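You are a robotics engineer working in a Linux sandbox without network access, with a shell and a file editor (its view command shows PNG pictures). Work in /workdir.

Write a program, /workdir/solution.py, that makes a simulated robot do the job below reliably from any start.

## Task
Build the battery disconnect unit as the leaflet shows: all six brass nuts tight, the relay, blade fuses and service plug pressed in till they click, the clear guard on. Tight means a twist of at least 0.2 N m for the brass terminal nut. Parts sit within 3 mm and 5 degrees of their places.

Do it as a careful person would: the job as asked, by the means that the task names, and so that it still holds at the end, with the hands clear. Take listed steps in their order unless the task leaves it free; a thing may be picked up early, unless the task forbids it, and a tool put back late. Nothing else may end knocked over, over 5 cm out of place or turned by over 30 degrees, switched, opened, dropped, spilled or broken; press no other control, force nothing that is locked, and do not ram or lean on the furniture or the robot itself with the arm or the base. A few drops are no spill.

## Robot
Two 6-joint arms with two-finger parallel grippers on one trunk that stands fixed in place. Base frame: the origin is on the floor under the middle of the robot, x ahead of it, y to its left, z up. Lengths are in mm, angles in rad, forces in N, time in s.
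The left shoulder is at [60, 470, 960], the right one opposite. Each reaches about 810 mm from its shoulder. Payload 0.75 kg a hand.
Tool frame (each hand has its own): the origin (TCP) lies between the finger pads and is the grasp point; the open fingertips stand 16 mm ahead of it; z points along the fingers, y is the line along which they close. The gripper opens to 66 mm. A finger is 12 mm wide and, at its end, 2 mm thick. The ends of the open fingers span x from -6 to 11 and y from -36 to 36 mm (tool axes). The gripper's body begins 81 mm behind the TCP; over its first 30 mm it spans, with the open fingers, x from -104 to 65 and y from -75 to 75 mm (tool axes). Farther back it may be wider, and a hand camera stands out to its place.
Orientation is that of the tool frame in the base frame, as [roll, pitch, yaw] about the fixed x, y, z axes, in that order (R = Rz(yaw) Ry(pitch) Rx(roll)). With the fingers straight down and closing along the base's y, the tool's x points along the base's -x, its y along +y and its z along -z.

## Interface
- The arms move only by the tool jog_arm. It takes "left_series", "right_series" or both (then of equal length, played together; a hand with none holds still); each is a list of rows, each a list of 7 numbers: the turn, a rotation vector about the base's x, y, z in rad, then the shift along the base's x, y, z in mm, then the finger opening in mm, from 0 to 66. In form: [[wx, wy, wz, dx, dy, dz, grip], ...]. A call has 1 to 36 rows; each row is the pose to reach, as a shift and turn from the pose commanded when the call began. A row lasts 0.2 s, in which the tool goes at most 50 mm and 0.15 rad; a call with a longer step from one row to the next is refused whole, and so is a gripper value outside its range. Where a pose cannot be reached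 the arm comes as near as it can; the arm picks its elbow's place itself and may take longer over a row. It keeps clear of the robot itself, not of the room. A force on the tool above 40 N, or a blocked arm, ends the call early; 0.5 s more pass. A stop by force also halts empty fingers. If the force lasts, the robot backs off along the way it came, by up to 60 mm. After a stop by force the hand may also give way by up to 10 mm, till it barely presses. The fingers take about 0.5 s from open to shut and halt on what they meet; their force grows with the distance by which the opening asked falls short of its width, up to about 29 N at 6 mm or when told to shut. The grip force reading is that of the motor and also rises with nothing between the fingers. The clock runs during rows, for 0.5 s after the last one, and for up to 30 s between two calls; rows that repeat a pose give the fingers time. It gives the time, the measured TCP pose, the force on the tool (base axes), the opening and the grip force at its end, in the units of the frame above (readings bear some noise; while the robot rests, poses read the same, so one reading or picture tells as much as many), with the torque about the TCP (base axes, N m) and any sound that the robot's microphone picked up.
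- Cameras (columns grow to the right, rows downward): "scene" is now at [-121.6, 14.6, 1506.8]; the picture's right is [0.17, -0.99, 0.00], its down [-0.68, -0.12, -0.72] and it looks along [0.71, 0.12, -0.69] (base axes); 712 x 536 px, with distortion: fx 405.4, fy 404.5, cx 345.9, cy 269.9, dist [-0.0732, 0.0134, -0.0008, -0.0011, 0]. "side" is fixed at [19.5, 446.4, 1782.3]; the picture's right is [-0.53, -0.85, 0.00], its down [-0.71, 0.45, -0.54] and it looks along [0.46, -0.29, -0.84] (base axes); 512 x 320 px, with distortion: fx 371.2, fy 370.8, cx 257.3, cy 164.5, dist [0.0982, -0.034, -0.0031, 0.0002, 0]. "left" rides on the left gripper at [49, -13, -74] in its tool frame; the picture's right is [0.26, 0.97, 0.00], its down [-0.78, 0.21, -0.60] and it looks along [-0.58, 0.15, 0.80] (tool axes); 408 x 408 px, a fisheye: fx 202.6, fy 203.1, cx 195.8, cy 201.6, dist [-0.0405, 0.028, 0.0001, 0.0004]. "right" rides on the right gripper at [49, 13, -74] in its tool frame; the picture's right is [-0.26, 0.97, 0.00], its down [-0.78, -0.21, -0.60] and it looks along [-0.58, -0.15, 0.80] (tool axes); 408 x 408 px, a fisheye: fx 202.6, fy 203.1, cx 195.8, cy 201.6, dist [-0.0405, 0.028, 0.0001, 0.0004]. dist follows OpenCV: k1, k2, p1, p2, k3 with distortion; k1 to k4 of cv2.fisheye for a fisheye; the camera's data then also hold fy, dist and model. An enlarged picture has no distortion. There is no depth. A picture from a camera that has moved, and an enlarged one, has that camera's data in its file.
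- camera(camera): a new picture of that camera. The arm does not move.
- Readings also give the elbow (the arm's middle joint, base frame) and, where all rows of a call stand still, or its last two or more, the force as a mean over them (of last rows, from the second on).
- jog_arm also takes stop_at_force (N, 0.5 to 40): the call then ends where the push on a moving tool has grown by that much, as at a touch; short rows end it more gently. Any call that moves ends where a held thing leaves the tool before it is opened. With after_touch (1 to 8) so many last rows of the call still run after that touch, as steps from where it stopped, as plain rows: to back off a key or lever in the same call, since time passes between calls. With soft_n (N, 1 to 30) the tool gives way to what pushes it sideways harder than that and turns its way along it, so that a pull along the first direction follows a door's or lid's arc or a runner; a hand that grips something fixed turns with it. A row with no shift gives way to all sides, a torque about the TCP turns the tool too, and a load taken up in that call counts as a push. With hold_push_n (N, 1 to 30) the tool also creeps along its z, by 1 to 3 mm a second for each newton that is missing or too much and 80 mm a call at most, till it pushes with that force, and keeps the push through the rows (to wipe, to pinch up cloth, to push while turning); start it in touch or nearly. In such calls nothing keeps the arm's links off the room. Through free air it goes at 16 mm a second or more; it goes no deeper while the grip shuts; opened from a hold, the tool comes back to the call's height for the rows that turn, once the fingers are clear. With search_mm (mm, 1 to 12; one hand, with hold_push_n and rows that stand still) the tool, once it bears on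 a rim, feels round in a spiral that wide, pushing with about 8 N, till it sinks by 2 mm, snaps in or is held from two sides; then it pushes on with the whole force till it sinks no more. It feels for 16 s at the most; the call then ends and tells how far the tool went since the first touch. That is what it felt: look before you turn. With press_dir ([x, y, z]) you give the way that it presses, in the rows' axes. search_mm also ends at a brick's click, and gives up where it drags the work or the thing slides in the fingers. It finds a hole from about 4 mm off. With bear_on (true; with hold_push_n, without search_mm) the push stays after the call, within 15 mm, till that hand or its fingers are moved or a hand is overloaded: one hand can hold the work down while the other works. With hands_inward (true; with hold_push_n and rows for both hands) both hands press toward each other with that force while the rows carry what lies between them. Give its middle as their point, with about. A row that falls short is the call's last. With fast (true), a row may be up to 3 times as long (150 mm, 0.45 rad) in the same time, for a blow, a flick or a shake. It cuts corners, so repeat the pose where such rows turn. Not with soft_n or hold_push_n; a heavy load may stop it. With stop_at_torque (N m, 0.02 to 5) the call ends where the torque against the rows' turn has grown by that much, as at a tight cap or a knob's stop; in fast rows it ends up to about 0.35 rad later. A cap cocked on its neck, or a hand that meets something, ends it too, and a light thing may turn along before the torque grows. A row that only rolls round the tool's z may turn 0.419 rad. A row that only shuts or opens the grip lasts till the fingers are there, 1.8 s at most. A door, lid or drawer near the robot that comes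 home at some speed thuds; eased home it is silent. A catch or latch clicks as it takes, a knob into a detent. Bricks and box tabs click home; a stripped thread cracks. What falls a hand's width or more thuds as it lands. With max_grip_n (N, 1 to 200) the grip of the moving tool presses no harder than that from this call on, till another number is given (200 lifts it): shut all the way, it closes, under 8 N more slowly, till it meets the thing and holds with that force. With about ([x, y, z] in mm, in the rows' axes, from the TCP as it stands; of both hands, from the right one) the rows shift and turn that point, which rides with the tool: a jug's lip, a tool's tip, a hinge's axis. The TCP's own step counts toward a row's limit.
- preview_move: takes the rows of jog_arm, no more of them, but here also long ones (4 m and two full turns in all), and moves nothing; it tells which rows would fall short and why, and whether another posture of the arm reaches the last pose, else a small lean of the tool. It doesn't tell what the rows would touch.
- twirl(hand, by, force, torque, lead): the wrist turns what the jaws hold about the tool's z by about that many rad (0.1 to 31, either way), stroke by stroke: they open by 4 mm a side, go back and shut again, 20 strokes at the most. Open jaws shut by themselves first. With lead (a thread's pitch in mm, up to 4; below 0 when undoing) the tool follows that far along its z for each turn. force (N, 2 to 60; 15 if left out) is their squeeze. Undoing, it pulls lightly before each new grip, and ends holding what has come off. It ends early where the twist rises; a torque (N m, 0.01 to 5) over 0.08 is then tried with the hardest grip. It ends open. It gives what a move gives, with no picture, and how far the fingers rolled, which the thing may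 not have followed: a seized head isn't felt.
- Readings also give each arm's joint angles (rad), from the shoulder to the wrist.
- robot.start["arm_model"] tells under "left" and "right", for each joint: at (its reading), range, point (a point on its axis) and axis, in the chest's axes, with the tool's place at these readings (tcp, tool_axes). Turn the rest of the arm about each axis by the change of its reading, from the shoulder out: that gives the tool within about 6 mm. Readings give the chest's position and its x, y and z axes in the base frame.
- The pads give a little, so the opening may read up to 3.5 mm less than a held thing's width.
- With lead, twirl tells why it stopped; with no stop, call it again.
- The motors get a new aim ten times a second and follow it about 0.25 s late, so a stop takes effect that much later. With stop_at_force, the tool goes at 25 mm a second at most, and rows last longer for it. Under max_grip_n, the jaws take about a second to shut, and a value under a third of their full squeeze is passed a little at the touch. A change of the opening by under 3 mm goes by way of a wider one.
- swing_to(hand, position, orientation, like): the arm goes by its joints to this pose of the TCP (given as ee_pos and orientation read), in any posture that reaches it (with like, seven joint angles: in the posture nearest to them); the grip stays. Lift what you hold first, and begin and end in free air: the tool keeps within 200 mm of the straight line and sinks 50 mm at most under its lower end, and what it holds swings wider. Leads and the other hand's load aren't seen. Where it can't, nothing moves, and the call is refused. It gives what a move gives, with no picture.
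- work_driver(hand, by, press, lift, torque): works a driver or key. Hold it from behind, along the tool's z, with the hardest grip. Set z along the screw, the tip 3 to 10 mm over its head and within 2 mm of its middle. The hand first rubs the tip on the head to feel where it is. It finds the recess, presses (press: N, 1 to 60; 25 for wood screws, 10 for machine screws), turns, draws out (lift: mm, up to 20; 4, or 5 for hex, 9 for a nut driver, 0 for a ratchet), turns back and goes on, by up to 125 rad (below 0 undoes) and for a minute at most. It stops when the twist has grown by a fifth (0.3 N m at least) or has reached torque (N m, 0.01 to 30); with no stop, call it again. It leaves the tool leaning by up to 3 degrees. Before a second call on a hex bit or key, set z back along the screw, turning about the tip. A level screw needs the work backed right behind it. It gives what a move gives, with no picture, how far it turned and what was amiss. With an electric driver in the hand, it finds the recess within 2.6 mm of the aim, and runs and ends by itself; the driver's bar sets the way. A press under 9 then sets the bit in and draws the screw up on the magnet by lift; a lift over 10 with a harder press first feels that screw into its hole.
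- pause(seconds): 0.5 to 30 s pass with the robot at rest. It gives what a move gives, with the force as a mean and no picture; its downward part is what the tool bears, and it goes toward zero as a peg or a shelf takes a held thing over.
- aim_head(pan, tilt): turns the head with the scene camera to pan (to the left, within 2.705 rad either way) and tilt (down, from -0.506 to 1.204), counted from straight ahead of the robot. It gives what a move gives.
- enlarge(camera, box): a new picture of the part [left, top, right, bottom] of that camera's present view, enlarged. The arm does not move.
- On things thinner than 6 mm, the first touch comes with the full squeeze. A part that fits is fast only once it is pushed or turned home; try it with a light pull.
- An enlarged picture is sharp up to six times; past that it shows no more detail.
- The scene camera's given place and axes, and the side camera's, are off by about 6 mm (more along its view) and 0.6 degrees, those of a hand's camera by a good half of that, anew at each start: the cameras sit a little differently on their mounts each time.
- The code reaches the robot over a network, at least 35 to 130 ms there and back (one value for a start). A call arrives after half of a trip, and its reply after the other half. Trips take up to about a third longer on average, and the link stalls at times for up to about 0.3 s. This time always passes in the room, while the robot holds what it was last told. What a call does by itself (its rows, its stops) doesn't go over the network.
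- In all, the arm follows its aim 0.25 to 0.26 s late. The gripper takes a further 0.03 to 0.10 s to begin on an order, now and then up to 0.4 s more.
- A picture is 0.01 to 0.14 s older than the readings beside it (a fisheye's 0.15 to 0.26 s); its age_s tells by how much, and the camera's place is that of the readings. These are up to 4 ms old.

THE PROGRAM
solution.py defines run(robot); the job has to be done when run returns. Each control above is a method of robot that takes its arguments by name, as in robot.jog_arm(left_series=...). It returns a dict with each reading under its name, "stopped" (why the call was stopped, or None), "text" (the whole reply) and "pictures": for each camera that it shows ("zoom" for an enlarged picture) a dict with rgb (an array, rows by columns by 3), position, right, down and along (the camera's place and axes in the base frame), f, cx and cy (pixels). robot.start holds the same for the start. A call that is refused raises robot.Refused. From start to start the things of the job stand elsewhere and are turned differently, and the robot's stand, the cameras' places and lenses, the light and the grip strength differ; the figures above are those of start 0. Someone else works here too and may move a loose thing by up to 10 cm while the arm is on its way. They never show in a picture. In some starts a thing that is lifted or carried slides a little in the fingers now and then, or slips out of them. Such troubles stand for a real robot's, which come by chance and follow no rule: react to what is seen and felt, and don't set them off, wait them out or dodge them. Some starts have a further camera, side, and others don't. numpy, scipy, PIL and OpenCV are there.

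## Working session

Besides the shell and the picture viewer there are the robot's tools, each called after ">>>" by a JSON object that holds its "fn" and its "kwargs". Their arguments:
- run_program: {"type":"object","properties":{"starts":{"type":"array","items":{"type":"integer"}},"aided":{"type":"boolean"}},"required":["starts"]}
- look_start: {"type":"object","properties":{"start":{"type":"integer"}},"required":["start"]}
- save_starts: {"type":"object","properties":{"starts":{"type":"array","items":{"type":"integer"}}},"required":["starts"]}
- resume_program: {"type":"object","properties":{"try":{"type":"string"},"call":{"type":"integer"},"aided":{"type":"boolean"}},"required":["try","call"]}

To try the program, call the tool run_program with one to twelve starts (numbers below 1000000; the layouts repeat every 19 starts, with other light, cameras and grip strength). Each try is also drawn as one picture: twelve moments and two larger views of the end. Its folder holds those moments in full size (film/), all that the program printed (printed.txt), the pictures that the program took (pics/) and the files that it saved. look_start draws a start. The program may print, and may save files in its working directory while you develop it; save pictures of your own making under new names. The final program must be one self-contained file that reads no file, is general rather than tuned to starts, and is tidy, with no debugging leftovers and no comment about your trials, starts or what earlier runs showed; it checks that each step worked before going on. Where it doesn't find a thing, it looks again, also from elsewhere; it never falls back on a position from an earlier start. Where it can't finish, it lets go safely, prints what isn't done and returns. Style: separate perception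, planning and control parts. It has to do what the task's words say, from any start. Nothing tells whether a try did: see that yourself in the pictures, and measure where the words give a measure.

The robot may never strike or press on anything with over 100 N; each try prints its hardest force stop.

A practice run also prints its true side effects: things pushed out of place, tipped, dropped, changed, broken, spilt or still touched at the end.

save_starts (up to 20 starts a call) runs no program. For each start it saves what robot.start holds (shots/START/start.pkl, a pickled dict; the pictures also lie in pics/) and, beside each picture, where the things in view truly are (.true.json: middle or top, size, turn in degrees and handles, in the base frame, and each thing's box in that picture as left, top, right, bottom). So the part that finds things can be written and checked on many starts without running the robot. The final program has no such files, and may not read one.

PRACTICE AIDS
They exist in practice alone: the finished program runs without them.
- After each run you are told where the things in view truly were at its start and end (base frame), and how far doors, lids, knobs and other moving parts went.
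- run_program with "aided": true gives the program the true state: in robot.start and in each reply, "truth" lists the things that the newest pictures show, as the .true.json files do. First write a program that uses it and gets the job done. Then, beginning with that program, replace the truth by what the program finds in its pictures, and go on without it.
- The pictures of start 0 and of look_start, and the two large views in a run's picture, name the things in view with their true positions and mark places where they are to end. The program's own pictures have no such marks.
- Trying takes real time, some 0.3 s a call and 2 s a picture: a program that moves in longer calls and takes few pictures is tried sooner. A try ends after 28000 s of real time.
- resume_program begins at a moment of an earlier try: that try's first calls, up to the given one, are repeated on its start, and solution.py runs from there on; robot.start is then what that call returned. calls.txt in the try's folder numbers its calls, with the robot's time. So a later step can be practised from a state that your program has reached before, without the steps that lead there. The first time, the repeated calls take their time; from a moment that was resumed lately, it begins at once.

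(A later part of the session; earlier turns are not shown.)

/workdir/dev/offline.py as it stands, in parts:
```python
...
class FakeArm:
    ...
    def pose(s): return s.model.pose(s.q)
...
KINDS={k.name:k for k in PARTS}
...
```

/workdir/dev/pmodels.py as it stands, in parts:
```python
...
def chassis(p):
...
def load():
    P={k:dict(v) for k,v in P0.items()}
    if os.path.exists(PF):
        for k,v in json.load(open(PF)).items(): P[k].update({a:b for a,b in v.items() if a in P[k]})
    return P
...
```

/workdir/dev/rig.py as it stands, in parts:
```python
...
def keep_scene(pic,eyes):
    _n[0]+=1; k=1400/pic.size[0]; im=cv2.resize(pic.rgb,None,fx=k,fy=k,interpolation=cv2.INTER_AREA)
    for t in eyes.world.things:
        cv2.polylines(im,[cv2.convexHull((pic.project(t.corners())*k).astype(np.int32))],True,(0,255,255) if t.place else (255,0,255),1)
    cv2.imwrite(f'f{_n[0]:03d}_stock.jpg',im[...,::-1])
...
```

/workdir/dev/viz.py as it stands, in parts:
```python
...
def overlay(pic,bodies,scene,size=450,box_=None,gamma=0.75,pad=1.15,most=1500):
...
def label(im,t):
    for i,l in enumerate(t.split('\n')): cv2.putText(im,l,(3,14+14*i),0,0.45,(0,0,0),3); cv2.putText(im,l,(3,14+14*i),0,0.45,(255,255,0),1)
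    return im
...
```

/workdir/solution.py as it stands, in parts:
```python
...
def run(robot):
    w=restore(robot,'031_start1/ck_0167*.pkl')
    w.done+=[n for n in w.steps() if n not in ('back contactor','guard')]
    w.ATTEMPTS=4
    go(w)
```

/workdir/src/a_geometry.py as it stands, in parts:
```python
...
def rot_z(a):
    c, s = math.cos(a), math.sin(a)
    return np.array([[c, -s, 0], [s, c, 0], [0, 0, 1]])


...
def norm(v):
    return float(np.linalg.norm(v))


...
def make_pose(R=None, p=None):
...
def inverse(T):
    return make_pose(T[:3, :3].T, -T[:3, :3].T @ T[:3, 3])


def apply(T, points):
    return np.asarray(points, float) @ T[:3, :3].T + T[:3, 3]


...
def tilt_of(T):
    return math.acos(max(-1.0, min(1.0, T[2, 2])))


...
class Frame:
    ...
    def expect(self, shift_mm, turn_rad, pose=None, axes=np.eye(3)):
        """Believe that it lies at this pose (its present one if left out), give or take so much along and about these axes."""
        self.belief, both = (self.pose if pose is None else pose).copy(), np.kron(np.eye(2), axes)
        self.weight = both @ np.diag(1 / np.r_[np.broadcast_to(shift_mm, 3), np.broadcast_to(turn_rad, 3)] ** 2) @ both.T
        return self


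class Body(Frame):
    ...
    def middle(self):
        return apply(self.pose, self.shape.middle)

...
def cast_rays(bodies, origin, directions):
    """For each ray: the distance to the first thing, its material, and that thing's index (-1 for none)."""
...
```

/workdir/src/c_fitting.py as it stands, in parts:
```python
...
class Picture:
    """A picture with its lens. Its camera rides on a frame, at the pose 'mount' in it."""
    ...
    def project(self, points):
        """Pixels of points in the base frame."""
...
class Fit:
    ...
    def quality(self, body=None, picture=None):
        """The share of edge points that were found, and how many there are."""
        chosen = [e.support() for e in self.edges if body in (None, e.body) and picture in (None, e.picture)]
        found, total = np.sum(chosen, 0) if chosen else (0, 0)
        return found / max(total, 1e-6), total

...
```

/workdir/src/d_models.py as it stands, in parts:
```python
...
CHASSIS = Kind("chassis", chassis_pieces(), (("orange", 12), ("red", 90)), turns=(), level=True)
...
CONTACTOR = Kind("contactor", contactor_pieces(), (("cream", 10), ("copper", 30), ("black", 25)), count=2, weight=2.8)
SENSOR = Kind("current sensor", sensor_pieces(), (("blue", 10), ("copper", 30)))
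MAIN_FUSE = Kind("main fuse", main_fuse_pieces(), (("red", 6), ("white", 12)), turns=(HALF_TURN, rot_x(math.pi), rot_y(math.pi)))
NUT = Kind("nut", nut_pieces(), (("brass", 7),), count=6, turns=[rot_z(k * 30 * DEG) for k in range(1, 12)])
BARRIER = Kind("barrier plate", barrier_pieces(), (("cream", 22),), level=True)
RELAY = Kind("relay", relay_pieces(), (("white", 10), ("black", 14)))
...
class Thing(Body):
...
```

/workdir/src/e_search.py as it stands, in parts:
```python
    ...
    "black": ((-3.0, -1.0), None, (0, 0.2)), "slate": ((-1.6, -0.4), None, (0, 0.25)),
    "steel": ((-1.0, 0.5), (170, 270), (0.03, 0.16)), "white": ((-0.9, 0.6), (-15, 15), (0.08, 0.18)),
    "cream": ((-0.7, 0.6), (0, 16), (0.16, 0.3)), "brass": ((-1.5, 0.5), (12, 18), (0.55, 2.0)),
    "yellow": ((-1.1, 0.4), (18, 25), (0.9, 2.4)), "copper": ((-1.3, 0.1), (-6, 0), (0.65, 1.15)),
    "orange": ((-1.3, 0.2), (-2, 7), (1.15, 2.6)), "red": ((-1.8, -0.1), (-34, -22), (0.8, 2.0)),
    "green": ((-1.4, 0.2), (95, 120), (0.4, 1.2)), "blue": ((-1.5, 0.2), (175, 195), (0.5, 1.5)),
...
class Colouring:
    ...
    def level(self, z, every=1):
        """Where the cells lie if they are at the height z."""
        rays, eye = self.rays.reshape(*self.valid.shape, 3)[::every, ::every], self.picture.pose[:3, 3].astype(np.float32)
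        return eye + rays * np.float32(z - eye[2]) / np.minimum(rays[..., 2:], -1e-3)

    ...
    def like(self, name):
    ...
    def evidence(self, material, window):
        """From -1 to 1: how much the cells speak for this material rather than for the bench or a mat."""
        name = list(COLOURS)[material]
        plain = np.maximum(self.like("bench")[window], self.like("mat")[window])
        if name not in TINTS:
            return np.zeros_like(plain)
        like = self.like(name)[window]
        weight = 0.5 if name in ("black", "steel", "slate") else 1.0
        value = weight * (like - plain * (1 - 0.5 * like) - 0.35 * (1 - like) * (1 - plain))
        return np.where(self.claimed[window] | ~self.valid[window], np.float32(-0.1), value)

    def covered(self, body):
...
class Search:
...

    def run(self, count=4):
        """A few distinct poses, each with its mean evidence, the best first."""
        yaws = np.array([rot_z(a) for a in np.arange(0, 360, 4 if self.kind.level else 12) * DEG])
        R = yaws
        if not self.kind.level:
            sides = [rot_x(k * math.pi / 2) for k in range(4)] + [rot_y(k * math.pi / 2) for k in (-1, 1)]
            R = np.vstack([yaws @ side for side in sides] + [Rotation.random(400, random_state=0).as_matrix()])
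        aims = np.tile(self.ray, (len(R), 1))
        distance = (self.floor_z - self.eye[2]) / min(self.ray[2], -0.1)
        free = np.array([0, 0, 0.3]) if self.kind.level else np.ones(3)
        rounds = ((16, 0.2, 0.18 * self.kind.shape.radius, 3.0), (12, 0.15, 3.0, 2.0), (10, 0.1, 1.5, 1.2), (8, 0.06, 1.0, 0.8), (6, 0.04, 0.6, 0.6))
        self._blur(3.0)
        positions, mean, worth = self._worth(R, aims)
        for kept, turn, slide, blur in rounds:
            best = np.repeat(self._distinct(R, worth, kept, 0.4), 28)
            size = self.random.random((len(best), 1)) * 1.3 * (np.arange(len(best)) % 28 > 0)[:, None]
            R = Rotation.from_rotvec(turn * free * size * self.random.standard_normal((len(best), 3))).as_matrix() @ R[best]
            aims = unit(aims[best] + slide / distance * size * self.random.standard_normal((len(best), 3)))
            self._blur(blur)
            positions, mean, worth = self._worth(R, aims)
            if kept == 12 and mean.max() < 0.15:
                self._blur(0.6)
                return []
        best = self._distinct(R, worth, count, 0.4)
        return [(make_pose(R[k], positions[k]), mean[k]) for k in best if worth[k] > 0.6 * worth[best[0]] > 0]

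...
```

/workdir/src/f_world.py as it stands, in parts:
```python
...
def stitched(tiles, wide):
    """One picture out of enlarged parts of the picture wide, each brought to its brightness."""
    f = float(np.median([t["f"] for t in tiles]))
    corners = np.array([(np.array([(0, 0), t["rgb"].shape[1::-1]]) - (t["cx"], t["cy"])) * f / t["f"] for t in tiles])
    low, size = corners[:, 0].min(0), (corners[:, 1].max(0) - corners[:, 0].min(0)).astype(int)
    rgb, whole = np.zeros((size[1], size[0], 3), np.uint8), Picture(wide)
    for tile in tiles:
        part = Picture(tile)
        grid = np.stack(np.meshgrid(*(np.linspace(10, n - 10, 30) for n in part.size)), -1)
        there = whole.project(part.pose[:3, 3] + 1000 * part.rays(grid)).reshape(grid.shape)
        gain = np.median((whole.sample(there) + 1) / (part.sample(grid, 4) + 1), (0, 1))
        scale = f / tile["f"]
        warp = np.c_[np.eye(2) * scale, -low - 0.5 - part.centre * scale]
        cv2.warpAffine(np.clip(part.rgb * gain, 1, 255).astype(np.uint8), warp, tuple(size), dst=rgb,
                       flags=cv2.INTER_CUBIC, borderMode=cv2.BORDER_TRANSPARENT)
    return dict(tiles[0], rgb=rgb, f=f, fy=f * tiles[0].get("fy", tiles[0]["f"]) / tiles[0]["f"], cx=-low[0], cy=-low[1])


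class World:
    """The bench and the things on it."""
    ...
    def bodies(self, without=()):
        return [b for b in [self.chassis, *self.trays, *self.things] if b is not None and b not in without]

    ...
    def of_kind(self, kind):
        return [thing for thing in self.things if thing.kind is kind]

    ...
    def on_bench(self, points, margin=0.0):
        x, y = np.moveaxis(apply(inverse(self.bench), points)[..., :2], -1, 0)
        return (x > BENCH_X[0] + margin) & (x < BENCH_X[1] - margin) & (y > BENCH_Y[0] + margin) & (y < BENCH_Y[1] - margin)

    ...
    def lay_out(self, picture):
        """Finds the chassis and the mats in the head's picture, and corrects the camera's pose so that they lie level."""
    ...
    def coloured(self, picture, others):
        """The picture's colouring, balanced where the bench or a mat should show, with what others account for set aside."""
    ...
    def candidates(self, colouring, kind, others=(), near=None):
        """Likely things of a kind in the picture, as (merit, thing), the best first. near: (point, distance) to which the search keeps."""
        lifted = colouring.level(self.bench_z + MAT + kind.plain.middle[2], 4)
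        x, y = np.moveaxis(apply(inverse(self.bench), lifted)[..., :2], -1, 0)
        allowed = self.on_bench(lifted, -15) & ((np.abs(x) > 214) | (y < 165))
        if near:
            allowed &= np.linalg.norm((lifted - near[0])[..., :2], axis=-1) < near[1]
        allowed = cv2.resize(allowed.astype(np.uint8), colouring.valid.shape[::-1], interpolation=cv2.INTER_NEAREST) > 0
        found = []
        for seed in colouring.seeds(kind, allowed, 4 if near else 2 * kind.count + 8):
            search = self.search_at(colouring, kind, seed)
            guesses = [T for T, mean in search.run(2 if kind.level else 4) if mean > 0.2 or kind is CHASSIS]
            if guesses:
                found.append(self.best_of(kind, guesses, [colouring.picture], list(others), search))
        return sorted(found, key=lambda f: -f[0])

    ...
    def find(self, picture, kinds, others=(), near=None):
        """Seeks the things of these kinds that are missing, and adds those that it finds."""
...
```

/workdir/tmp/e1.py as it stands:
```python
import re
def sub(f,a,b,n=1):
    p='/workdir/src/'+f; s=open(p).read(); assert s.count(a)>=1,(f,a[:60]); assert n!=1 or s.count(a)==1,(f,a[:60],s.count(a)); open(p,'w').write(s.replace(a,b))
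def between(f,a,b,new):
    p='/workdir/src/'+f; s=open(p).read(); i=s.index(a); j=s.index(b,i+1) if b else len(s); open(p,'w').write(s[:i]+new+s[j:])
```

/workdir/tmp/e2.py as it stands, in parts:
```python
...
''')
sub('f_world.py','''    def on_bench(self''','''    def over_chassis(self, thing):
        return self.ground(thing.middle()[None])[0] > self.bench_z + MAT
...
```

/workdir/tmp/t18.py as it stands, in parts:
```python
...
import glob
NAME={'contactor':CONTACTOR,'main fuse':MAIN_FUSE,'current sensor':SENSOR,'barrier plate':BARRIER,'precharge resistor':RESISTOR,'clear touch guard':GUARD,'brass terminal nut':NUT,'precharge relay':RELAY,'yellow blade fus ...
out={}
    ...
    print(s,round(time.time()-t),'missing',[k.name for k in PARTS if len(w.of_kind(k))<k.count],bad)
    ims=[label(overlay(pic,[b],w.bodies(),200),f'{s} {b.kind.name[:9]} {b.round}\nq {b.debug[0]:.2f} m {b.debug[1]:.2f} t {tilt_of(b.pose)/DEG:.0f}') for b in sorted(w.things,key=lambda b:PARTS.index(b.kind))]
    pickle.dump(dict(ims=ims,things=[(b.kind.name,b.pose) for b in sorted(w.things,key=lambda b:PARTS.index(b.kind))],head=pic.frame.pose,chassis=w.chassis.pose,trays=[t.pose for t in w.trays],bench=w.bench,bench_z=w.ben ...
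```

View /workdir/tmp/a.png

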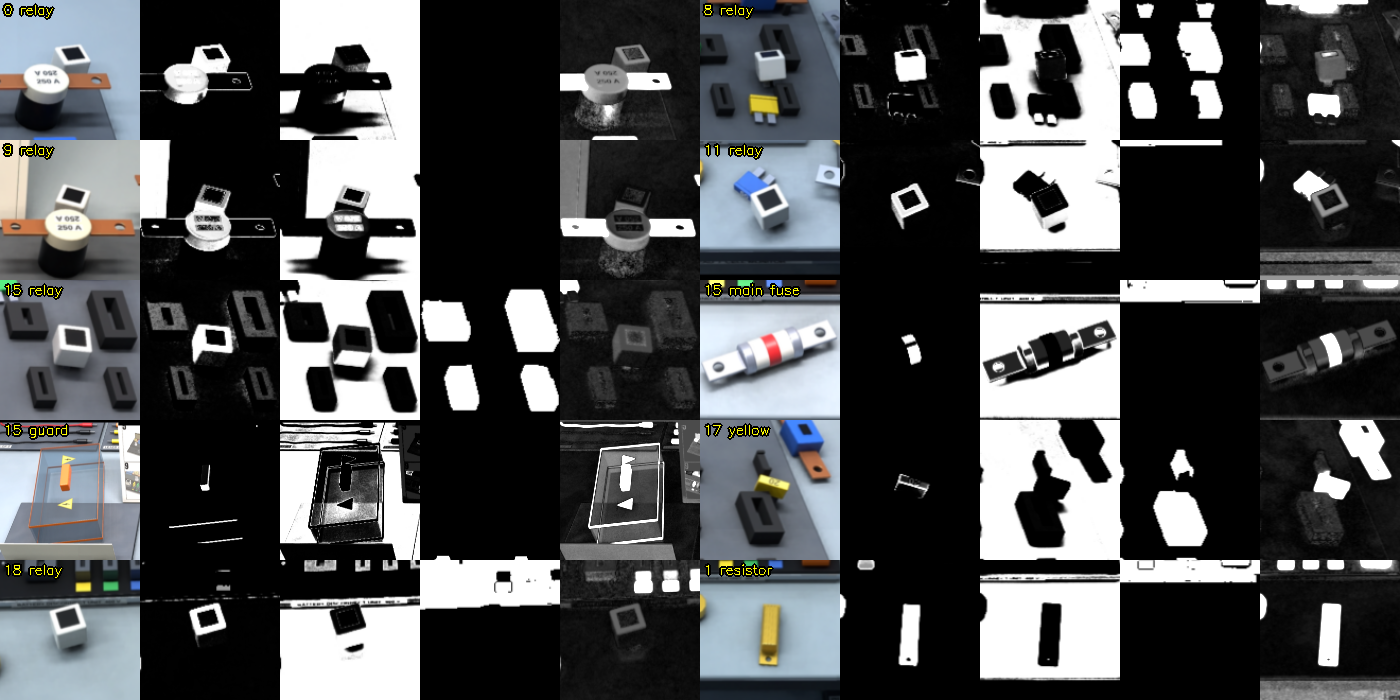

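```bash
cd /workdir; cat > tmp/t32.py <<'EOF'
from offline import *
names=list(COLOURS); D=[]
for s in range(19):
    z,th=pickle.load(open(sorted(glob.glob(f'runs/*_start{s}/scene.pkl'))[-1],'rb')); pic=Picture(z); d=pickle.load(open(f'tmp/det{s}.pkl','rb'))
    w=World(); w.lay_out(pic); col=w.coloured(pic,w.bodies())
    ts=[Thing(KINDS[k],T) for k,T in d['things']]
    ts=[t for t in ts if Fit([(pic,t.expect(1,DEG))],[t],ts+w.bodies(),250).run((0.9,0.3),at=t.middle()).quality()[0]>0.4]
    scene=ts+w.bodies(); eye=pic.pose[:3,3]
    far,mat,idx=cast_rays(scene,eye,col.rays); sh=col.valid.shape
    P=(eye+col.rays*np.where(np.isfinite(far),far,0)[:,None]).reshape(*sh,3); mat=mat.reshape(sh); idx=idx.reshape(sh)
    n=np.cross(np.roll(P,1,0)-np.roll(P,-1,0),np.roll(P,1,1)-np.roll(P,-1,1)); nz=np.abs(n[...,2])/np.maximum(np.linalg.norm(n,axis=-1),1e-9)
    for k,t in enumerate(scene):
        for m in np.unique(mat[idx==k]):
            mask=cv2.erode(((idx==k)&(mat==m)).astype(np.uint8),np.ones((3,3)))>0
            for up in (0,1):
                c=mask&((nz>0.7)==up)&col.valid
                if c.sum()>12: D.append(dict(s=s,kind=t.kind.name,mat=names[m],up=up,n=c.sum(),rgb=np.exp(col.logs[c])-12,light=col.light[c],hue=col.hue[c],sat=col.saturation[c],like=col.like(names[m])[c].mean() if names[m] in TINTS else 0))
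    b=(idx<0)&w.on_bench(col.level(w.bench_z),30)&(col.like('bench')>.5)
    print(s,'bench',np.median(np.exp(col.logs[b])-12,0).round(),'mat',np.median(np.exp(col.logs[mat==MATERIAL['mat']])-12,0).round(),flush=True)
pickle.dump(D,open('tmp/tints.pkl','wb'))
EOF
./py tmp/t32.py; cat > tmp/t33.py <<'EOF'
from rig import *
D=pickle.load(open('tmp/tints.pkl','rb'))
keys=sorted({(d['mat'],d['kind'],d['up']) for d in D if d['kind'] not in('chassis','left mat','right mat') and d['mat'] in TINTS})
for k in keys:
    E=[d for d in D if (d['mat'],d['kind'],d['up'])==k]
    if len(E)<4: continue
    f=lambda key,fmt: '/'.join(fmt%v for v in np.percentile([np.median((d[key]+60)%360-60 if key=='hue' else d[key]) for d in E],[0,15,50,85,100]))
    print('%-7s %-11s %d n%3d'%(k[0],k[1][:11],k[2],len(E)),'L',f('light','%.1f'),' H',f('hue','%.0f'),' S',f('sat','%.2f'),' like %.2f %.2f'%tuple(np.percentile([d['like'] for d in E],[0,50])))
EOF
./py tmp/t33.py
```

```text
0 bench [174. 196. 217.] mat [ 97. 109. 125.]
1 bench [160. 183. 198.] mat [ 92. 105. 117.]
2 bench [146. 165. 173.] mat [84. 93. 99.]
3 bench [162. 173. 190.] mat [ 96. 101. 114.]
4 bench [168. 189. 200.] mat [ 98. 108. 117.]
5 bench [140. 155. 162.] mat [82. 89. 95.]
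6 bench [138. 155. 169.] mat [79. 88. 98.]
7 bench [159. 183. 202.] mat [ 92. 105. 120.]
8 bench [142. 161. 180.] mat [ 81.  91. 105.]
9 bench [182. 187. 185.] mat [104. 106. 106.]
10 bench [152. 174. 195.] mat [ 90. 103. 119.]
11 bench [166. 187. 207.] mat [ 97. 110. 125.]
12 bench [163. 190. 217.] mat [ 96. 111. 132.]
13 bench [170. 190. 209.] mat [ 97. 108. 123.]
14 bench [139. 160. 178.] mat [ 82.  93. 107.]
15 bench [208. 220. 234.] mat [127. 133. 144.]
16 bench [153. 178. 197.] mat [ 88. 102. 117.]
17 bench [197. 214. 229.] mat [117. 125. 137.]
18 bench [160. 178. 187.] mat [ 96. 105. 113.]
black   contactor   0 n 38 L -2.5/-2.4/-2.2/-2.1/-1.9  H -26/169/191/209/225  S 0.04/0.05/0.06/0.08/0.18  like 0.62 1.00
black   current sen 1 n 19 L -1.7/-1.7/-1.6/-1.6/-1.2  H 189/197/214/225/238  S 0.02/0.05/0.07/0.08/0.12  like 0.73 0.91
black   relay       1 n 14 L -1.9/-1.6/-1.6/-1.3/-1.2  H -13/-4/209/247/274  S 0.02/0.04/0.04/0.05/0.08  like 0.86 1.00
black   service plu 0 n 14 L -2.4/-2.3/-2.1/-1.9/-1.7  H -33/-28/-22/-19/-16  S 0.12/0.24/0.30/0.36/0.55  like 0.00 0.36
blue    blue blade  0 n 15 L -1.3/-1.3/-1.0/-0.8/-0.6  H 179/181/183/184/190  S 0.67/0.90/1.02/1.19/1.31  like 0.78 0.95
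blue    blue blade  1 n 16 L -0.6/-0.5/-0.4/-0.3/-0.2  H 180/180/182/184/188  S 0.71/0.82/1.04/1.15/1.23  like 0.99 1.00
blue    current sen 0 n 19 L -1.4/-1.4/-1.1/-0.9/-0.8  H 181/181/183/186/187  S 0.79/0.91/1.07/1.15/1.18  like 0.75 0.97
blue    current sen 1 n 19 L -0.6/-0.5/-0.5/-0.4/-0.4  H 178/180/181/182/182  S 0.98/1.07/1.11/1.14/1.16  like 1.00 1.00
brass   nut         0 n109 L -1.2/-1.1/-0.8/-0.7/-0.6  H 15/16/16/17/18  S 0.82/0.94/1.03/1.06/1.26  like 0.97 1.00
brass   nut         1 n109 L -0.5/-0.4/-0.2/-0.1/0.2  H 13/16/16/16/24  S 0.59/1.14/1.17/1.20/1.22  like 0.61 1.00
brass   resistor    0 n 19 L -1.2/-1.1/-0.7/-0.7/-0.5  H 14/14/15/16/17  S 0.92/0.98/1.06/1.15/1.28  like 0.98 1.00
brass   resistor    1 n 19 L -0.8/-0.6/-0.4/-0.3/-0.2  H 14/14/15/16/17  S 1.12/1.13/1.18/1.22/1.26  like 0.96 1.00
copper  contactor   0 n 36 L -1.1/-0.9/-0.7/-0.6/-0.5  H -6/-4/-3/-1/0  S 0.69/0.75/0.80/0.88/0.94  like 0.72 1.00
copper  contactor   1 n 38 L -0.5/-0.5/-0.5/-0.4/-0.3  H -5/-3/-3/-2/-1  S 0.80/0.90/0.92/0.93/0.95  like 0.99 1.00
copper  current sen 0 n 18 L -1.0/-0.9/-0.8/-0.6/-0.6  H -5/-4/-3/-3/-1  S 0.81/0.83/0.86/0.87/0.94  like 0.94 1.00
copper  current sen 1 n 19 L -0.6/-0.6/-0.5/-0.5/-0.4  H -4/-3/-3/-3/-2  S 0.81/0.88/0.90/0.94/0.94  like 0.98 1.00
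copper  service plu 0 n 14 L -2.0/-1.9/-1.4/-1.0/-0.6  H -5/-4/-3/-3/-2  S 0.79/0.81/0.84/0.87/0.92  like 0.00 0.75
cream   barrier pla 0 n 19 L -0.6/-0.4/-0.4/-0.3/-0.3  H 8/10/11/13/14  S 0.16/0.19/0.20/0.22/0.25  like 0.92 0.99
cream   barrier pla 1 n 19 L 0.1/0.2/0.2/0.3/0.3  H -5/0/4/7/8  S 0.05/0.15/0.20/0.23/0.26  like 0.10 1.00
cream   contactor   0 n 38 L -0.5/-0.4/-0.3/-0.1/0.0  H -2/6/8/10/15  S 0.16/0.20/0.22/0.24/0.30  like 0.65 1.00
cream   contactor   1 n 38 L 0.1/0.2/0.2/0.3/0.4  H -4/1/5/7/19  S 0.07/0.15/0.21/0.22/0.26  like 0.13 0.90
green   green blade 0 n 18 L -1.4/-1.2/-1.1/-0.9/-0.8  H 103/109/110/113/115  S 0.64/0.68/0.77/0.87/0.94  like 0.57 0.96
green   green blade 1 n 19 L -0.8/-0.6/-0.5/-0.4/-0.3  H 99/103/107/110/111  S 0.54/0.65/0.79/0.88/0.94  like 0.63 1.00
orange  guard       0 n 18 L -1.0/-0.9/-0.8/-0.8/-0.7  H -2/-1/1/2/3  S 1.30/1.39/1.56/1.62/1.67  like 0.64 0.70
orange  guard       1 n 18 L -0.3/-0.3/-0.3/-0.2/-0.2  H 4/5/7/9/10  S 1.18/1.38/1.47/1.67/1.75  like 0.40 0.95
orange  service plu 0 n 18 L -1.3/-1.1/-1.0/-0.9/-0.7  H -4/-0/2/4/5  S 1.16/1.39/1.59/1.74/1.91  like 0.55 0.93
orange  service plu 1 n 18 L -0.5/-0.4/-0.4/-0.3/-0.2  H -0/2/4/5/7  S 1.28/1.32/1.59/1.67/1.70  like 0.91 1.00
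red     main fuse   0 n 16 L -1.1/-1.1/-0.9/-0.8/-0.6  H -30/-29/-29/-28/-27  S 1.36/1.47/1.51/1.55/1.56  like 1.00 1.00
red     main fuse   1 n 18 L -0.6/-0.6/-0.5/-0.5/-0.3  H -29/-28/-27/-27/-26  S 0.97/1.26/1.35/1.43/1.52  like 0.88 1.00
steel   blue blade  1 n 16 L -0.6/-0.4/-0.1/0.1/0.3  H -9/208/226/254/281  S 0.03/0.03/0.04/0.06/0.07  like 0.48 1.00
steel   green blade 1 n 17 L -0.4/-0.2/-0.1/0.1/0.3  H -43/-3/211/240/261  S 0.02/0.03/0.04/0.06/0.08  like 0.00 0.98
steel   main fuse   0 n 18 L -0.7/-0.6/-0.6/-0.5/-0.4  H 197/200/205/212/223  S 0.05/0.07/0.09/0.12/0.15  like 0.78 0.97
steel   main fuse   1 n 18 L -0.2/-0.2/-0.1/-0.1/0.1  H 207/214/222/229/241  S 0.02/0.04/0.05/0.05/0.06  like 0.66 0.96
steel   nut         0 n  6 L -0.9/-0.8/-0.5/-0.3/-0.2  H 131/160/176/186/190  S 0.04/0.05/0.06/0.08/0.08  like 0.60 0.66
steel   nut         1 n  5 L -0.5/-0.3/-0.0/0.1/0.2  H -14/-11/-4/1/3  S 0.08/0.09/0.15/0.16/0.17  like 0.00 0.01
steel   yellow blad 1 n 16 L -0.3/-0.2/-0.1/0.1/0.2  H 10/218/236/260/274  S 0.02/0.03/0.03/0.04/0.13  like 0.00 0.96
white   main fuse   0 n 18 L -0.2/-0.1/-0.0/0.2/0.2  H -1/1/3/6/8  S 0.12/0.12/0.14/0.16/0.17  like 0.87 0.99
white   main fuse   1 n 18 L 0.1/0.3/0.3/0.3/0.4  H -7/-2/1/4/273  S 0.01/0.14/0.16/0.20/0.26  like 0.64 1.00
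white   relay       0 n 15 L -0.5/-0.3/-0.3/-0.2/0.3  H -4/-3/1/7/18  S 0.05/0.06/0.09/0.12/0.13  like 0.54 0.97
white   relay       1 n 15 L -1.1/0.2/0.3/0.4/0.4  H -6/-1/1/3/195  S 0.12/0.13/0.14/0.18/0.25  like 0.32 1.00
yellow  guard       1 n 18 L -0.1/-0.1/-0.1/-0.0/0.0  H 21/22/23/23/26  S 0.95/1.21/1.31/1.59/1.72  like 0.93 0.99
yellow  yellow blad 0 n 18 L -1.2/-1.0/-0.8/-0.6/-0.6  H 20/20/20/21/22  S 1.36/1.46/1.66/1.82/2.26  like 0.74 0.94
yellow  yellow blad 1 n 18 L -0.4/-0.3/-0.2/-0.1/-0.0  H 20/20/21/22/25  S 1.09/1.31/1.66/1.88/1.95  like 0.99 1.00
```

```bash
cd /workdir; cat > tmp/t34.py <<'EOF'
from rig import *
import json
from PIL import Image
for s,name,dz in [(15,'guard',39),(17,'yellow',0),(15,'main fuse',0)]:
    z,th=pickle.load(open(sorted(glob.glob(f'runs/*_start{s}/scene.pkl'))[-1],'rb')); pic=Picture(z)
    w=World(); w.lay_out(pic); col=w.coloured(pic,w.bodies())
    c=[t for t in th if 'chassis' in t['name']][0]; A=make_pose(rot_z(c['yaw']*DEG),[*c['centre'][:2],740])@inverse(w.chassis.pose)
    x=[t for t in th if name in t['name']][0]; P=apply(inverse(A),np.array(x['centre'],float)+dz*UP); u,v=(pic.project(P)/col.stride).astype(int)
    for dv in range(-12,13,4):
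        print(s,name,' | '.join('%s L%.1f H%.0f S%.2f'%((np.exp(col.logs[v+dv,u+du])-12).round().astype(int),col.light[v+dv,u+du],col.hue[v+dv,u+du],col.saturation[v+dv,u+du]) for du in (-4,0,4)))
d=sorted(glob.glob('runs/*_start15/scene.pkl'))[-1][:-9]
for f in sorted(glob.glob(d+'pics/*.png'))[:14]:
    a=np.array(Image.open(f)); print(f[-14:],a.shape,np.percentile(a.reshape(-1,3),[50,90,99.9],axis=0).astype(int).tolist())
EOF
./py tmp/t34.py
```

```text
15 guard [255 197 109] L-0.2 H10 S0.90 | [255 197 110] L-0.2 H10 S0.90 | [255 197 111] L-0.2 H10 S0.89
15 guard [255 197 110] L-0.2 H10 S0.90 | [255 197 111] L-0.2 H10 S0.89 | [255 198 111] L-0.2 H10 S0.89
15 guard [255 197 110] L-0.2 H10 S0.90 | [255 199 111] L-0.2 H10 S0.89 | [255 198 111] L-0.2 H10 S0.89
15 guard [255 197 111] L-0.2 H10 S0.89 | [255 198 112] L-0.2 H10 S0.88 | [255 198 112] L-0.2 H10 S0.88
15 guard [255 198 111] L-0.2 H10 S0.89 | [255 198 111] L-0.2 H10 S0.89 | [255 198 110] L-0.2 H10 S0.90
15 guard [255 198 110] L-0.2 H10 S0.90 | [255 198 111] L-0.2 H10 S0.89 | [255 195 107] L-0.3 H10 S0.92
15 guard [255 198 112] L-0.2 H10 S0.88 | [255 199 112] L-0.2 H10 S0.88 | [255 191 102] L-0.3 H9 S0.96
17 yellow [235 233 134] L-0.1 H22 S0.71 | [113 111  75] L-0.7 H19 S0.52 | [ 95 100 109] L-0.7 H-41 S0.01
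17 yellow [255 255 147] L-0.0 H22 S0.70 | [172 159  88] L-0.5 H18 S0.78 | [215 207 123] L-0.2 H19 S0.69
17 yellow [87 73  4] L-1.5 H21 S2.10 | [173 156  45] L-0.6 H21 S1.40 | [241 237 129] L-0.1 H22 S0.77
17 yellow [63 54  2] L-1.7 H22 S1.95 | [67 56  1] L-1.7 H21 S2.08 | [81 69  3] L-1.6 H22 S2.11
17 yellow [44 44 46] L-1.4 H-6 S0.10 | [42 37 17] L-1.7 H16 S0.79 | [71 61  3] L-1.6 H22 S1.98
17 yellow [59 60 62] L-1.2 H-0 S0.09 | [56 58 61] L-1.2 H0 S0.06 | [18 17 13] L-2.1 H11 S0.32
17 yellow [60 61 64] L-1.1 H-5 S0.08 | [60 61 64] L-1.1 H-5 S0.08 | [15 15 18] L-2.1 H-59 S0.05
15 main fuse [254 117 122] L-0.4 H-26 S0.87 | [255  77  85] L-0.6 H-28 S1.26 | [254 157 160] L-0.2 H-23 S0.58
15 main fuse [255  88  95] L-0.5 H-27 S1.14 | [255  96 103] L-0.5 H-27 S1.06 | [255 123 126] L-0.4 H-25 S0.83
15 main fuse [252 172 174] L-0.2 H-22 S0.48 | [255 180 183] L-0.1 H-22 S0.45 | [255 156 159] L-0.2 H-23 S0.59
15 main fuse [255 254 254] L0.1 H2 S0.10 | [255  86  91] L-0.6 H-26 S1.17 | [255  69  77] L-0.7 H-28 S1.36
15 main fuse [255 255 255] L0.1 H3 S0.10 | [246  59  65] L-0.8 H-27 S1.47 | [243  51  59] L-0.8 H-29 S1.57
15 main fuse [253 252 249] L0.1 H5 S0.11 | [210 117 117] L-0.4 H-22 S0.69 | [196  44  51] L-1.0 H-29 S1.48
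15 main fuse [191 191 190] L-0.2 H5 S0.10 | [172 147 148] L-0.4 H-16 S0.25 | [126  47  52] L-1.1 H-28 S0.98
s/000_left.png (408, 408, 3) [[120, 127, 132], [217, 227, 235], [255, 255, 255]]
/000_right.png (408, 408, 3) [[69, 71, 74], [234, 237, 242], [255, 255, 255]]
/000_scene.png (536, 712, 3) [[169, 176, 189], [218, 225, 236], [255, 255, 255]]
s/000_side.png (320, 512, 3) [[140, 153, 162], [213, 227, 240], [251, 255, 255]]
/007_scene.png (536, 712, 3) [[162, 167, 176], [216, 223, 234], [255, 255, 255]]
s/008_zoom.png (539, 712, 3) [[162, 175, 191], [178, 190, 206], [249, 237, 223]]
s/009_zoom.png (539, 712, 3) [[126, 135, 148], [181, 195, 211], [254, 250, 254]]
s/010_zoom.png (539, 712, 3) [[128, 128, 133], [237, 231, 228], [255, 252, 254]]
s/011_zoom.png (539, 712, 3) [[172, 169, 174], [237, 230, 226], [255, 254, 253]]
s/012_zoom.png (539, 712, 3) [[169, 178, 188], [190, 200, 213], [251, 250, 253]]
s/013_zoom.png (539, 712, 3) [[158, 163, 172], [178, 181, 186], [250, 251, 253]]
s/014_zoom.png (539, 712, 3) [[169, 183, 198], [179, 193, 210], [246, 211, 215]]
s/015_zoom.png (539, 712, 3) [[115, 119, 128], [181, 195, 212], [253, 249, 247]]
s/016_zoom.png (539, 712, 3) [[108, 109, 112], [187, 195, 205], [254, 250, 255]]
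```

```bash
cd /workdir; cat > tmp/e3.py <<'EOF'
from e1 import *
sub('f_world.py','np.zeros((size[1], size[0], 3), np.uint8)','np.zeros((size[1], size[0], 3), np.uint16)')
sub('f_world.py','np.clip(part.rgb * gain, 1, 255).astype(np.uint8)','np.maximum(part.rgb * gain, 1).astype(np.uint16)')
sub('e_search.py','"yellow": ((-1.1, 0.4), (18, 25), (0.9, 2.4))','"yellow": ((-1.6, 0.4), (19, 26), (0.7, 2.4))')
sub('e_search.py','"orange": ((-1.3, 0.2), (-2, 7), (1.15, 2.6))','"orange": ((-1.3, 0.2), (-2, 10), (1.1, 2.6))')
sub('e_search.py','"white": ((-0.9, 0.6), (-15, 15), (0.08, 0.18))','"white": ((-0.7, 0.6), (-15, 15), (0.08, 0.2))')
sub('e_search.py','"red": ((-1.8, -0.1), (-34, -22), (0.8, 2.0))','"red": ((-1.8, -0.1), (-34, -22), (0.6, 2.0))')
sub('e_search.py','''        weight = 0.5 if name in ("black", "steel", "slate") else 1.0
        value = weight * (like - plain * (1 - 0.5 * like) - 0.35 * (1 - like) * (1 - plain))
''','''        weight = 0.5 if name in ("black", "steel", "slate") else 1.0
        telling = 0.15 if name in ("white", "steel") else 1.0       # these mirror the bench where the lamp doesn't reach
        value = weight * (like - telling * plain * (1 - 0.5 * like) - 0.35 * (1 - like) * (1 - plain))
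''')
sub('e_search.py','''    def run(self, count=4):
        """A few distinct poses, each with its mean evidence, the best first."""
        yaws = np.array([rot_z(a) for a in np.arange(0, 360, 4 if self.kind.level else 12) * DEG])
        R = yaws
        if not self.kind.level:''','''    def run(self, count, level):
        """A few distinct poses, upright ones if level, each with its mean evidence, the best first."""
        yaws = np.array([rot_z(a) for a in np.arange(0, 360, 4 if level else 12) * DEG])
        R = yaws
        if not level:''')
sub('e_search.py','np.array([0, 0, 0.3]) if self.kind.level else','np.array([0, 0, 0.3]) if level else')
sub('f_world.py','''            guesses = [T for T, mean in search.run(2 if kind.level else 4) if mean > 0.2 or kind is CHASSIS]
''','''            poses = search.run(2, True) if kind.level else search.run(4, False) + search.run(1, True)
            guesses = [T for T, mean in poses if mean > 0.15 or kind is CHASSIS]
''')
EOF
cd tmp && python3 e3.py; cd ..; grep -n "rgb" dev/viz.py | head; cat runs/012_start15/pics/008_zoom.json | head -c 600; echo; cat > dev/scenes.py <<'EOF'
"""re-stitches the first survey of a run; truth by layout"""
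from rig import *
import json
from PIL import Image
def load_shot(f):
    j=json.load(open(f[:-4]+'.json')); j['rgb']=np.array(Image.open(f).convert('RGB')); return j
def survey_of(d):
    fs=sorted(glob.glob(d+'/pics/*.png'),key=lambda f:int(os.path.basename(f).split('_')[0]))
    k=[i for i,f in enumerate(fs) if f.endswith('_zoom.png')][0]; wide=load_shot(fs[k-1]); assert fs[k-1].endswith('scene.png'); tiles=[]
    while k<len(fs) and fs[k].endswith('_zoom.png'): tiles.append(load_shot(fs[k])); k+=1
    return stitched(tiles,wide)
def truth_of(s): return pickle.load(open(sorted(glob.glob(f'/workdir/runs/*_start{s%19}/scene.pkl'))[-1],'rb'))[1]
def scene(s):
    p=f'/workdir/tmp/scene{s}.pkl'
    if not os.path.exists(p):
        d=[d for d in sorted(glob.glob(f'/workdir/runs/*_start{s}')) if (s>=19 or os.path.exists(d+'/scene.pkl'))][-1]
        pickle.dump(survey_of(d),open(p,'wb'))
    return pickle.load(open(p,'rb')),truth_of(s)
EOF
./py -c "
from scenes import *
z,t=scene(15); print(z['rgb'].shape,z['rgb'].dtype,z['rgb'].max(),[k for k in z])"
```

```text
12:    im=cv2.warpAffine(pic.rgb,np.array([[s,0,-o[0]*s],[0,s,-o[1]*s]]),(size,size),flags=cv2.INTER_CUBIC)
{"position": [-123.6, 0.2, 1497.8], "right": [0.0017, -1.0, 0.0], "down": [-0.7513, -0.0013, -0.66], "along": [0.66, 0.0011, -0.7513], "f": 1814.6, "cx": 1646.2, "cy": 476.1, "age_s": 0.03}
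(1076, 3489, 3) uint16 347 ['position', 'right', 'down', 'along', 'f', 'cx', 'cy', 'age_s', 'rgb', 'fy']
```

```bash
cd /workdir; sed -i 's/im=cv2.warpAffine(pic.rgb,/im=cv2.warpAffine(np.minimum(pic.rgb,255).astype(np.uint8),/' dev/viz.py
python3 - <<'EOF'
p='/workdir/dev/rig.py'; s=open(p).read()
s=s.replace("im=cv2.resize(pic.rgb,None,fx=k","im=cv2.resize(np.minimum(pic.rgb,255).astype(np.uint8),None,fx=k")
open(p,'w').write(s)
EOF
mkdir -p tmp/ref; cp tmp/det*.pkl tmp/ref/
cat > tmp/t35.py <<'EOF'
from scenes import *
NAME={'contactor':CONTACTOR,'main fuse':MAIN_FUSE,'current sensor':SENSOR,'barrier plate':BARRIER,'precharge resistor':RESISTOR,'clear touch guard':GUARD,'brass terminal nut':NUT,'precharge relay':RELAY,'yellow blade fuse':BLADE_FUSES[0]}
KINDS={k.name:k for k in PARTS}
for s in map(int,sys.argv[1:]):
    z,th=scene(s); pic=Picture(z); w=World(); t=time.process_time()
    C=[]; cand=w.candidates
    def spy(*a,**k):
        r=cand(*a,**k); C.extend(r); return r
    w.lay_out(pic); w.candidates=spy; w.find(pic,PARTS)
    c=[t for t in th if 'chassis' in t['name']][0]; A=make_pose(rot_z(c['yaw']*DEG),[*c['centre'][:2],740])@inverse(w.chassis.pose)
    d=pickle.load(open(f'tmp/ref/det{s%19}.pkl','rb')); B=make_pose(rot_z(c['yaw']*DEG),[*c['centre'][:2],740])@inverse(d['chassis'])
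    T=[(NAME[x['name']],np.array(x['centre'],float),x['tilt']) for x in th if x['name'] in NAME]
    T+=[(KINDS[k],apply(B@P,KINDS[k].shape.middle),tilt_of(P)/DEG) for k,P in d['things'] if KINDS[k] in (PLUG,*BLADE_FUSES[1:])]
    bad=[]
    for kind,p,tilt in T:
        e=[(norm(apply(A,b.middle())-p),tilt_of(b.pose)/DEG) for b in w.of_kind(kind)]; e=min(e) if e else (999,0)
        if e[0]>(17 if kind is SENSOR else 8) or (abs(e[1]-tilt)>10 and kind is not MAIN_FUSE): bad.append(f"{kind.name}@{p[:2].round()} t{tilt:.0f} d{e[0]:.0f} t{e[1]:.0f}")
    print(s,round(time.process_time()-t),'missing',[k.name for k in PARTS if len(w.of_kind(k))<k.count],bad,flush=True)
    S=[(t.kind.name,m,*t.debug[:2],min([norm(apply(A,t.middle())-p) for k,p,_ in T if k is t.kind] or [999]),t in w.things,apply(A,t.middle())) for m,t in C]
    ims=[label(overlay(pic,[b],w.bodies(),200),f'{s} {b.kind.name[:9]} {b.round}\nq {b.debug[0]:.2f} m {b.debug[1]:.2f} t {tilt_of(b.pose)/DEG:.0f}') for b in sorted(w.things,key=lambda b:PARTS.index(b.kind))]
    pickle.dump(dict(stats=S,ims=ims,things=[(b.kind.name,b.pose) for b in sorted(w.things,key=lambda b:PARTS.index(b.kind))],head=pic.frame.pose,chassis=w.chassis.pose,trays=[t.pose for t in w.trays],bench=w.bench,bench_z=w.bench_z),open(f'tmp/det{s}.pkl','wb'))
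EOF
cat > tmp/det.sh <<'EOF'
#!/bin/bash
cd /workdir; a=(); b=(); i=0; for s in "$@"; do if (( i++ % 2 )); then a+=($s); else b+=($s); fi; done
./py tmp/t35.py ${a[@]} > tmp/d1.txt 2>&1 & ./py tmp/t35.py ${b[@]} > tmp/d2.txt 2>&1; wait; cat tmp/d1.txt tmp/d2.txt | sort -n
EOF
chmod +x tmp/det.sh; tmp/det.sh $(seq 0 18); cat > tmp/t36.py <<'EOF'
from rig import *
S=[(s,)+x for s in map(int,sys.argv[1:]) for x in pickle.load(open(f'tmp/det{s}.pkl','rb'))['stats']]
for k in PARTS:
    T=[x for x in S if x[1]==k.name and x[5]<18]; F=[x for x in S if x[1]==k.name and x[5]>40]
    f=lambda x:'%d:%.2f/%.2f'%(x[0],x[3],x[4])
    print(k.name,'\n  true low q',[f(x) for x in sorted(T,key=lambda x:x[3])[:6]],'low m',[f(x) for x in sorted(T,key=lambda x:x[4])[:3]],'\n  false',[f(x) for x in sorted(F,key=lambda x:-x[3])[:4]],[f(x) for x in sorted(F,key=lambda x:-x[2])[:4]])
EOF
./py tmp/t36.py $(seq 0 18) | tr -d "'"
```

```text
0 17 missing [] []
1 14 missing [] []
2 12 missing [] []
3 13 missing [] []
4 12 missing [] []
5 11 missing [] []
6 10 missing [] []
7 11 missing [] []
8 13 missing ['relay'] ['relay@[ 510. -337.] t32 d999 t0']
9 13 missing [] ['relay@[ 717. -229.] t0 d429 t42']
10 10 missing [] []
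11 13 missing [] ['green blade fuse@[ 673. -226.] t88 d9 t88', 'blue blade fuse@[342.  43.] t103 d7 t116']
12 12 missing [] []
13 12 missing [] ['blue blade fuse@[ 305. -200.] t120 d18 t21']
14 10 missing [] []
15 12 missing [] ['service plug@[ 531. -143.] t54 d5 t0']
16 10 missing [] ['green blade fuse@[ 687. -153.] t86 d28 t12']
17 11 missing [] []
18 11 missing [] []
contactor 
  true low q [16:0.51/0.72, 4:0.54/0.70, 18:0.55/0.61, 11:0.56/0.63, 16:0.57/0.68, 1:0.58/0.60] low m [15:0.61/0.49, 9:0.59/0.56, 9:0.63/0.57] 
  false [15:0.28/0.21, 7:0.25/0.13, 8:0.25/0.23, 0:0.25/0.23] [0:0.22/0.21, 12:0.17/0.26, 0:0.20/0.28, 15:0.28/0.21]
current sensor 
  true low q [7:0.47/0.64, 15:0.49/0.81, 0:0.51/0.87, 16:0.51/0.86, 2:0.51/0.82, 10:0.52/0.85] low m [7:0.47/0.64, 1:0.55/0.72, 17:0.63/0.74] 
  false [2:0.27/0.31, 17:0.22/0.40, 7:0.18/0.14, 8:0.17/0.07] [17:0.22/0.40, 2:0.27/0.31, 15:0.15/0.32, 7:0.18/0.14]
main fuse 
  true low q [13:0.53/0.38, 2:0.54/0.47, 2:0.58/0.47, 10:0.59/0.56, 5:0.60/0.58, 7:0.60/0.53] low m [15:0.66/0.37, 15:0.66/0.37, 13:0.53/0.38] 
  false [] []
nut 
  true low q [5:0.34/0.62, 5:0.34/0.62, 3:0.35/0.47, 3:0.35/0.47, 3:0.35/0.47, 14:0.38/0.50] low m [10:0.39/0.46, 10:0.39/0.46, 10:0.39/0.46] 
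  false [3:0.50/0.37, 5:0.44/0.38, 14:0.44/0.35, 12:0.44/0.30] [7:0.32/0.93, 18:0.33/0.88, 7:0.31/0.92, 4:0.30/0.92]
barrier plate 
  true low q [17:0.56/0.74, 4:0.60/0.83, 3:0.62/0.84, 15:0.62/0.76, 8:0.63/0.83, 9:0.63/0.83] low m [17:0.56/0.74, 15:0.62/0.76, 18:0.64/0.80] 
  false [0:0.37/0.16, 16:0.35/0.47, 12:0.34/0.51, 2:0.33/0.57] [14:0.32/0.62, 15:0.32/0.59, 2:0.33/0.57, 18:0.31/0.58]
relay 
  true low q [9:0.64/0.71, 8:0.66/0.47, 8:0.66/0.47, 8:0.66/0.47, 13:0.67/0.75, 10:0.70/0.81] low m [18:0.75/0.43, 11:0.75/0.44, 8:0.66/0.47] 
  false [11:0.47/0.45, 15:0.39/0.74, 11:0.36/0.78, 11:0.35/0.34] [10:0.29/0.73, 11:0.47/0.45, 14:0.26/0.78, 11:0.36/0.78]
resistor 
  true low q [15:0.44/0.94, 10:0.45/0.94, 6:0.46/0.90, 9:0.46/0.93, 1:0.48/0.92, 8:0.48/0.94] low m [14:0.59/0.71, 18:0.59/0.90, 13:0.53/0.90] 
  false [13:0.45/0.79, 9:0.44/0.41, 6:0.42/0.56, 5:0.42/0.30] [13:0.45/0.79, 15:0.33/0.79, 0:0.29/0.86, 6:0.42/0.56]
yellow blade fuse 
  true low q [10:0.52/0.89, 15:0.55/0.80, 3:0.56/0.83, 2:0.57/0.78, 16:0.58/0.83, 11:0.58/0.81] low m [17:0.61/0.72, 13:0.68/0.74, 14:0.60/0.75] 
  false [5:0.59/0.78, 13:0.46/0.69, 6:0.45/0.19, 8:0.43/0.69] [6:0.41/0.76, 8:0.43/0.69, 0:0.42/0.69, 5:0.38/0.67]
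green blade fuse 
  true low q [2:0.42/0.70, 2:0.42/0.70, 7:0.46/0.80, 13:0.46/0.65, 4:0.50/0.82, 5:0.51/0.78] low m [13:0.46/0.65, 10:0.60/0.65, 12:0.59/0.69] 
  false [] []
blue blade fuse 
  true low q [11:0.29/0.71, 11:0.29/0.71, 7:0.37/0.71, 17:0.38/0.77, 17:0.38/0.77, 13:0.39/0.79] low m [7:0.51/0.55, 5:0.47/0.70, 7:0.37/0.71] 
  false [8:0.40/-0.10, 12:0.33/0.71, 12:0.33/0.70, 12:0.31/0.49] [17:0.30/0.87, 4:0.28/0.89, 5:0.31/0.80, 4:0.27/0.88]
guard 
  true low q [2:0.49/0.91, 13:0.50/0.88, 1:0.50/0.91, 10:0.52/0.87, 8:0.52/0.89, 7:0.53/0.91] low m [15:0.53/0.80, 14:0.64/0.86, 10:0.52/0.87] 
  false [8:0.04/0.04] [8:0.04/0.04]
service plug 
  true low q [17:0.53/0.82, 7:0.54/0.65, 3:0.54/0.67, 8:0.55/0.83, 15:0.57/0.62, 16:0.57/0.58] low m [16:0.57/0.58, 15:0.57/0.62, 7:0.54/0.65] 
  false [0:0.52/0.88, 10:0.52/0.92, 16:0.50/0.91, 2:0.49/0.91] [10:0.52/0.92, 0:0.52/0.88, 16:0.50/0.91, 2:0.49/0.91]
```

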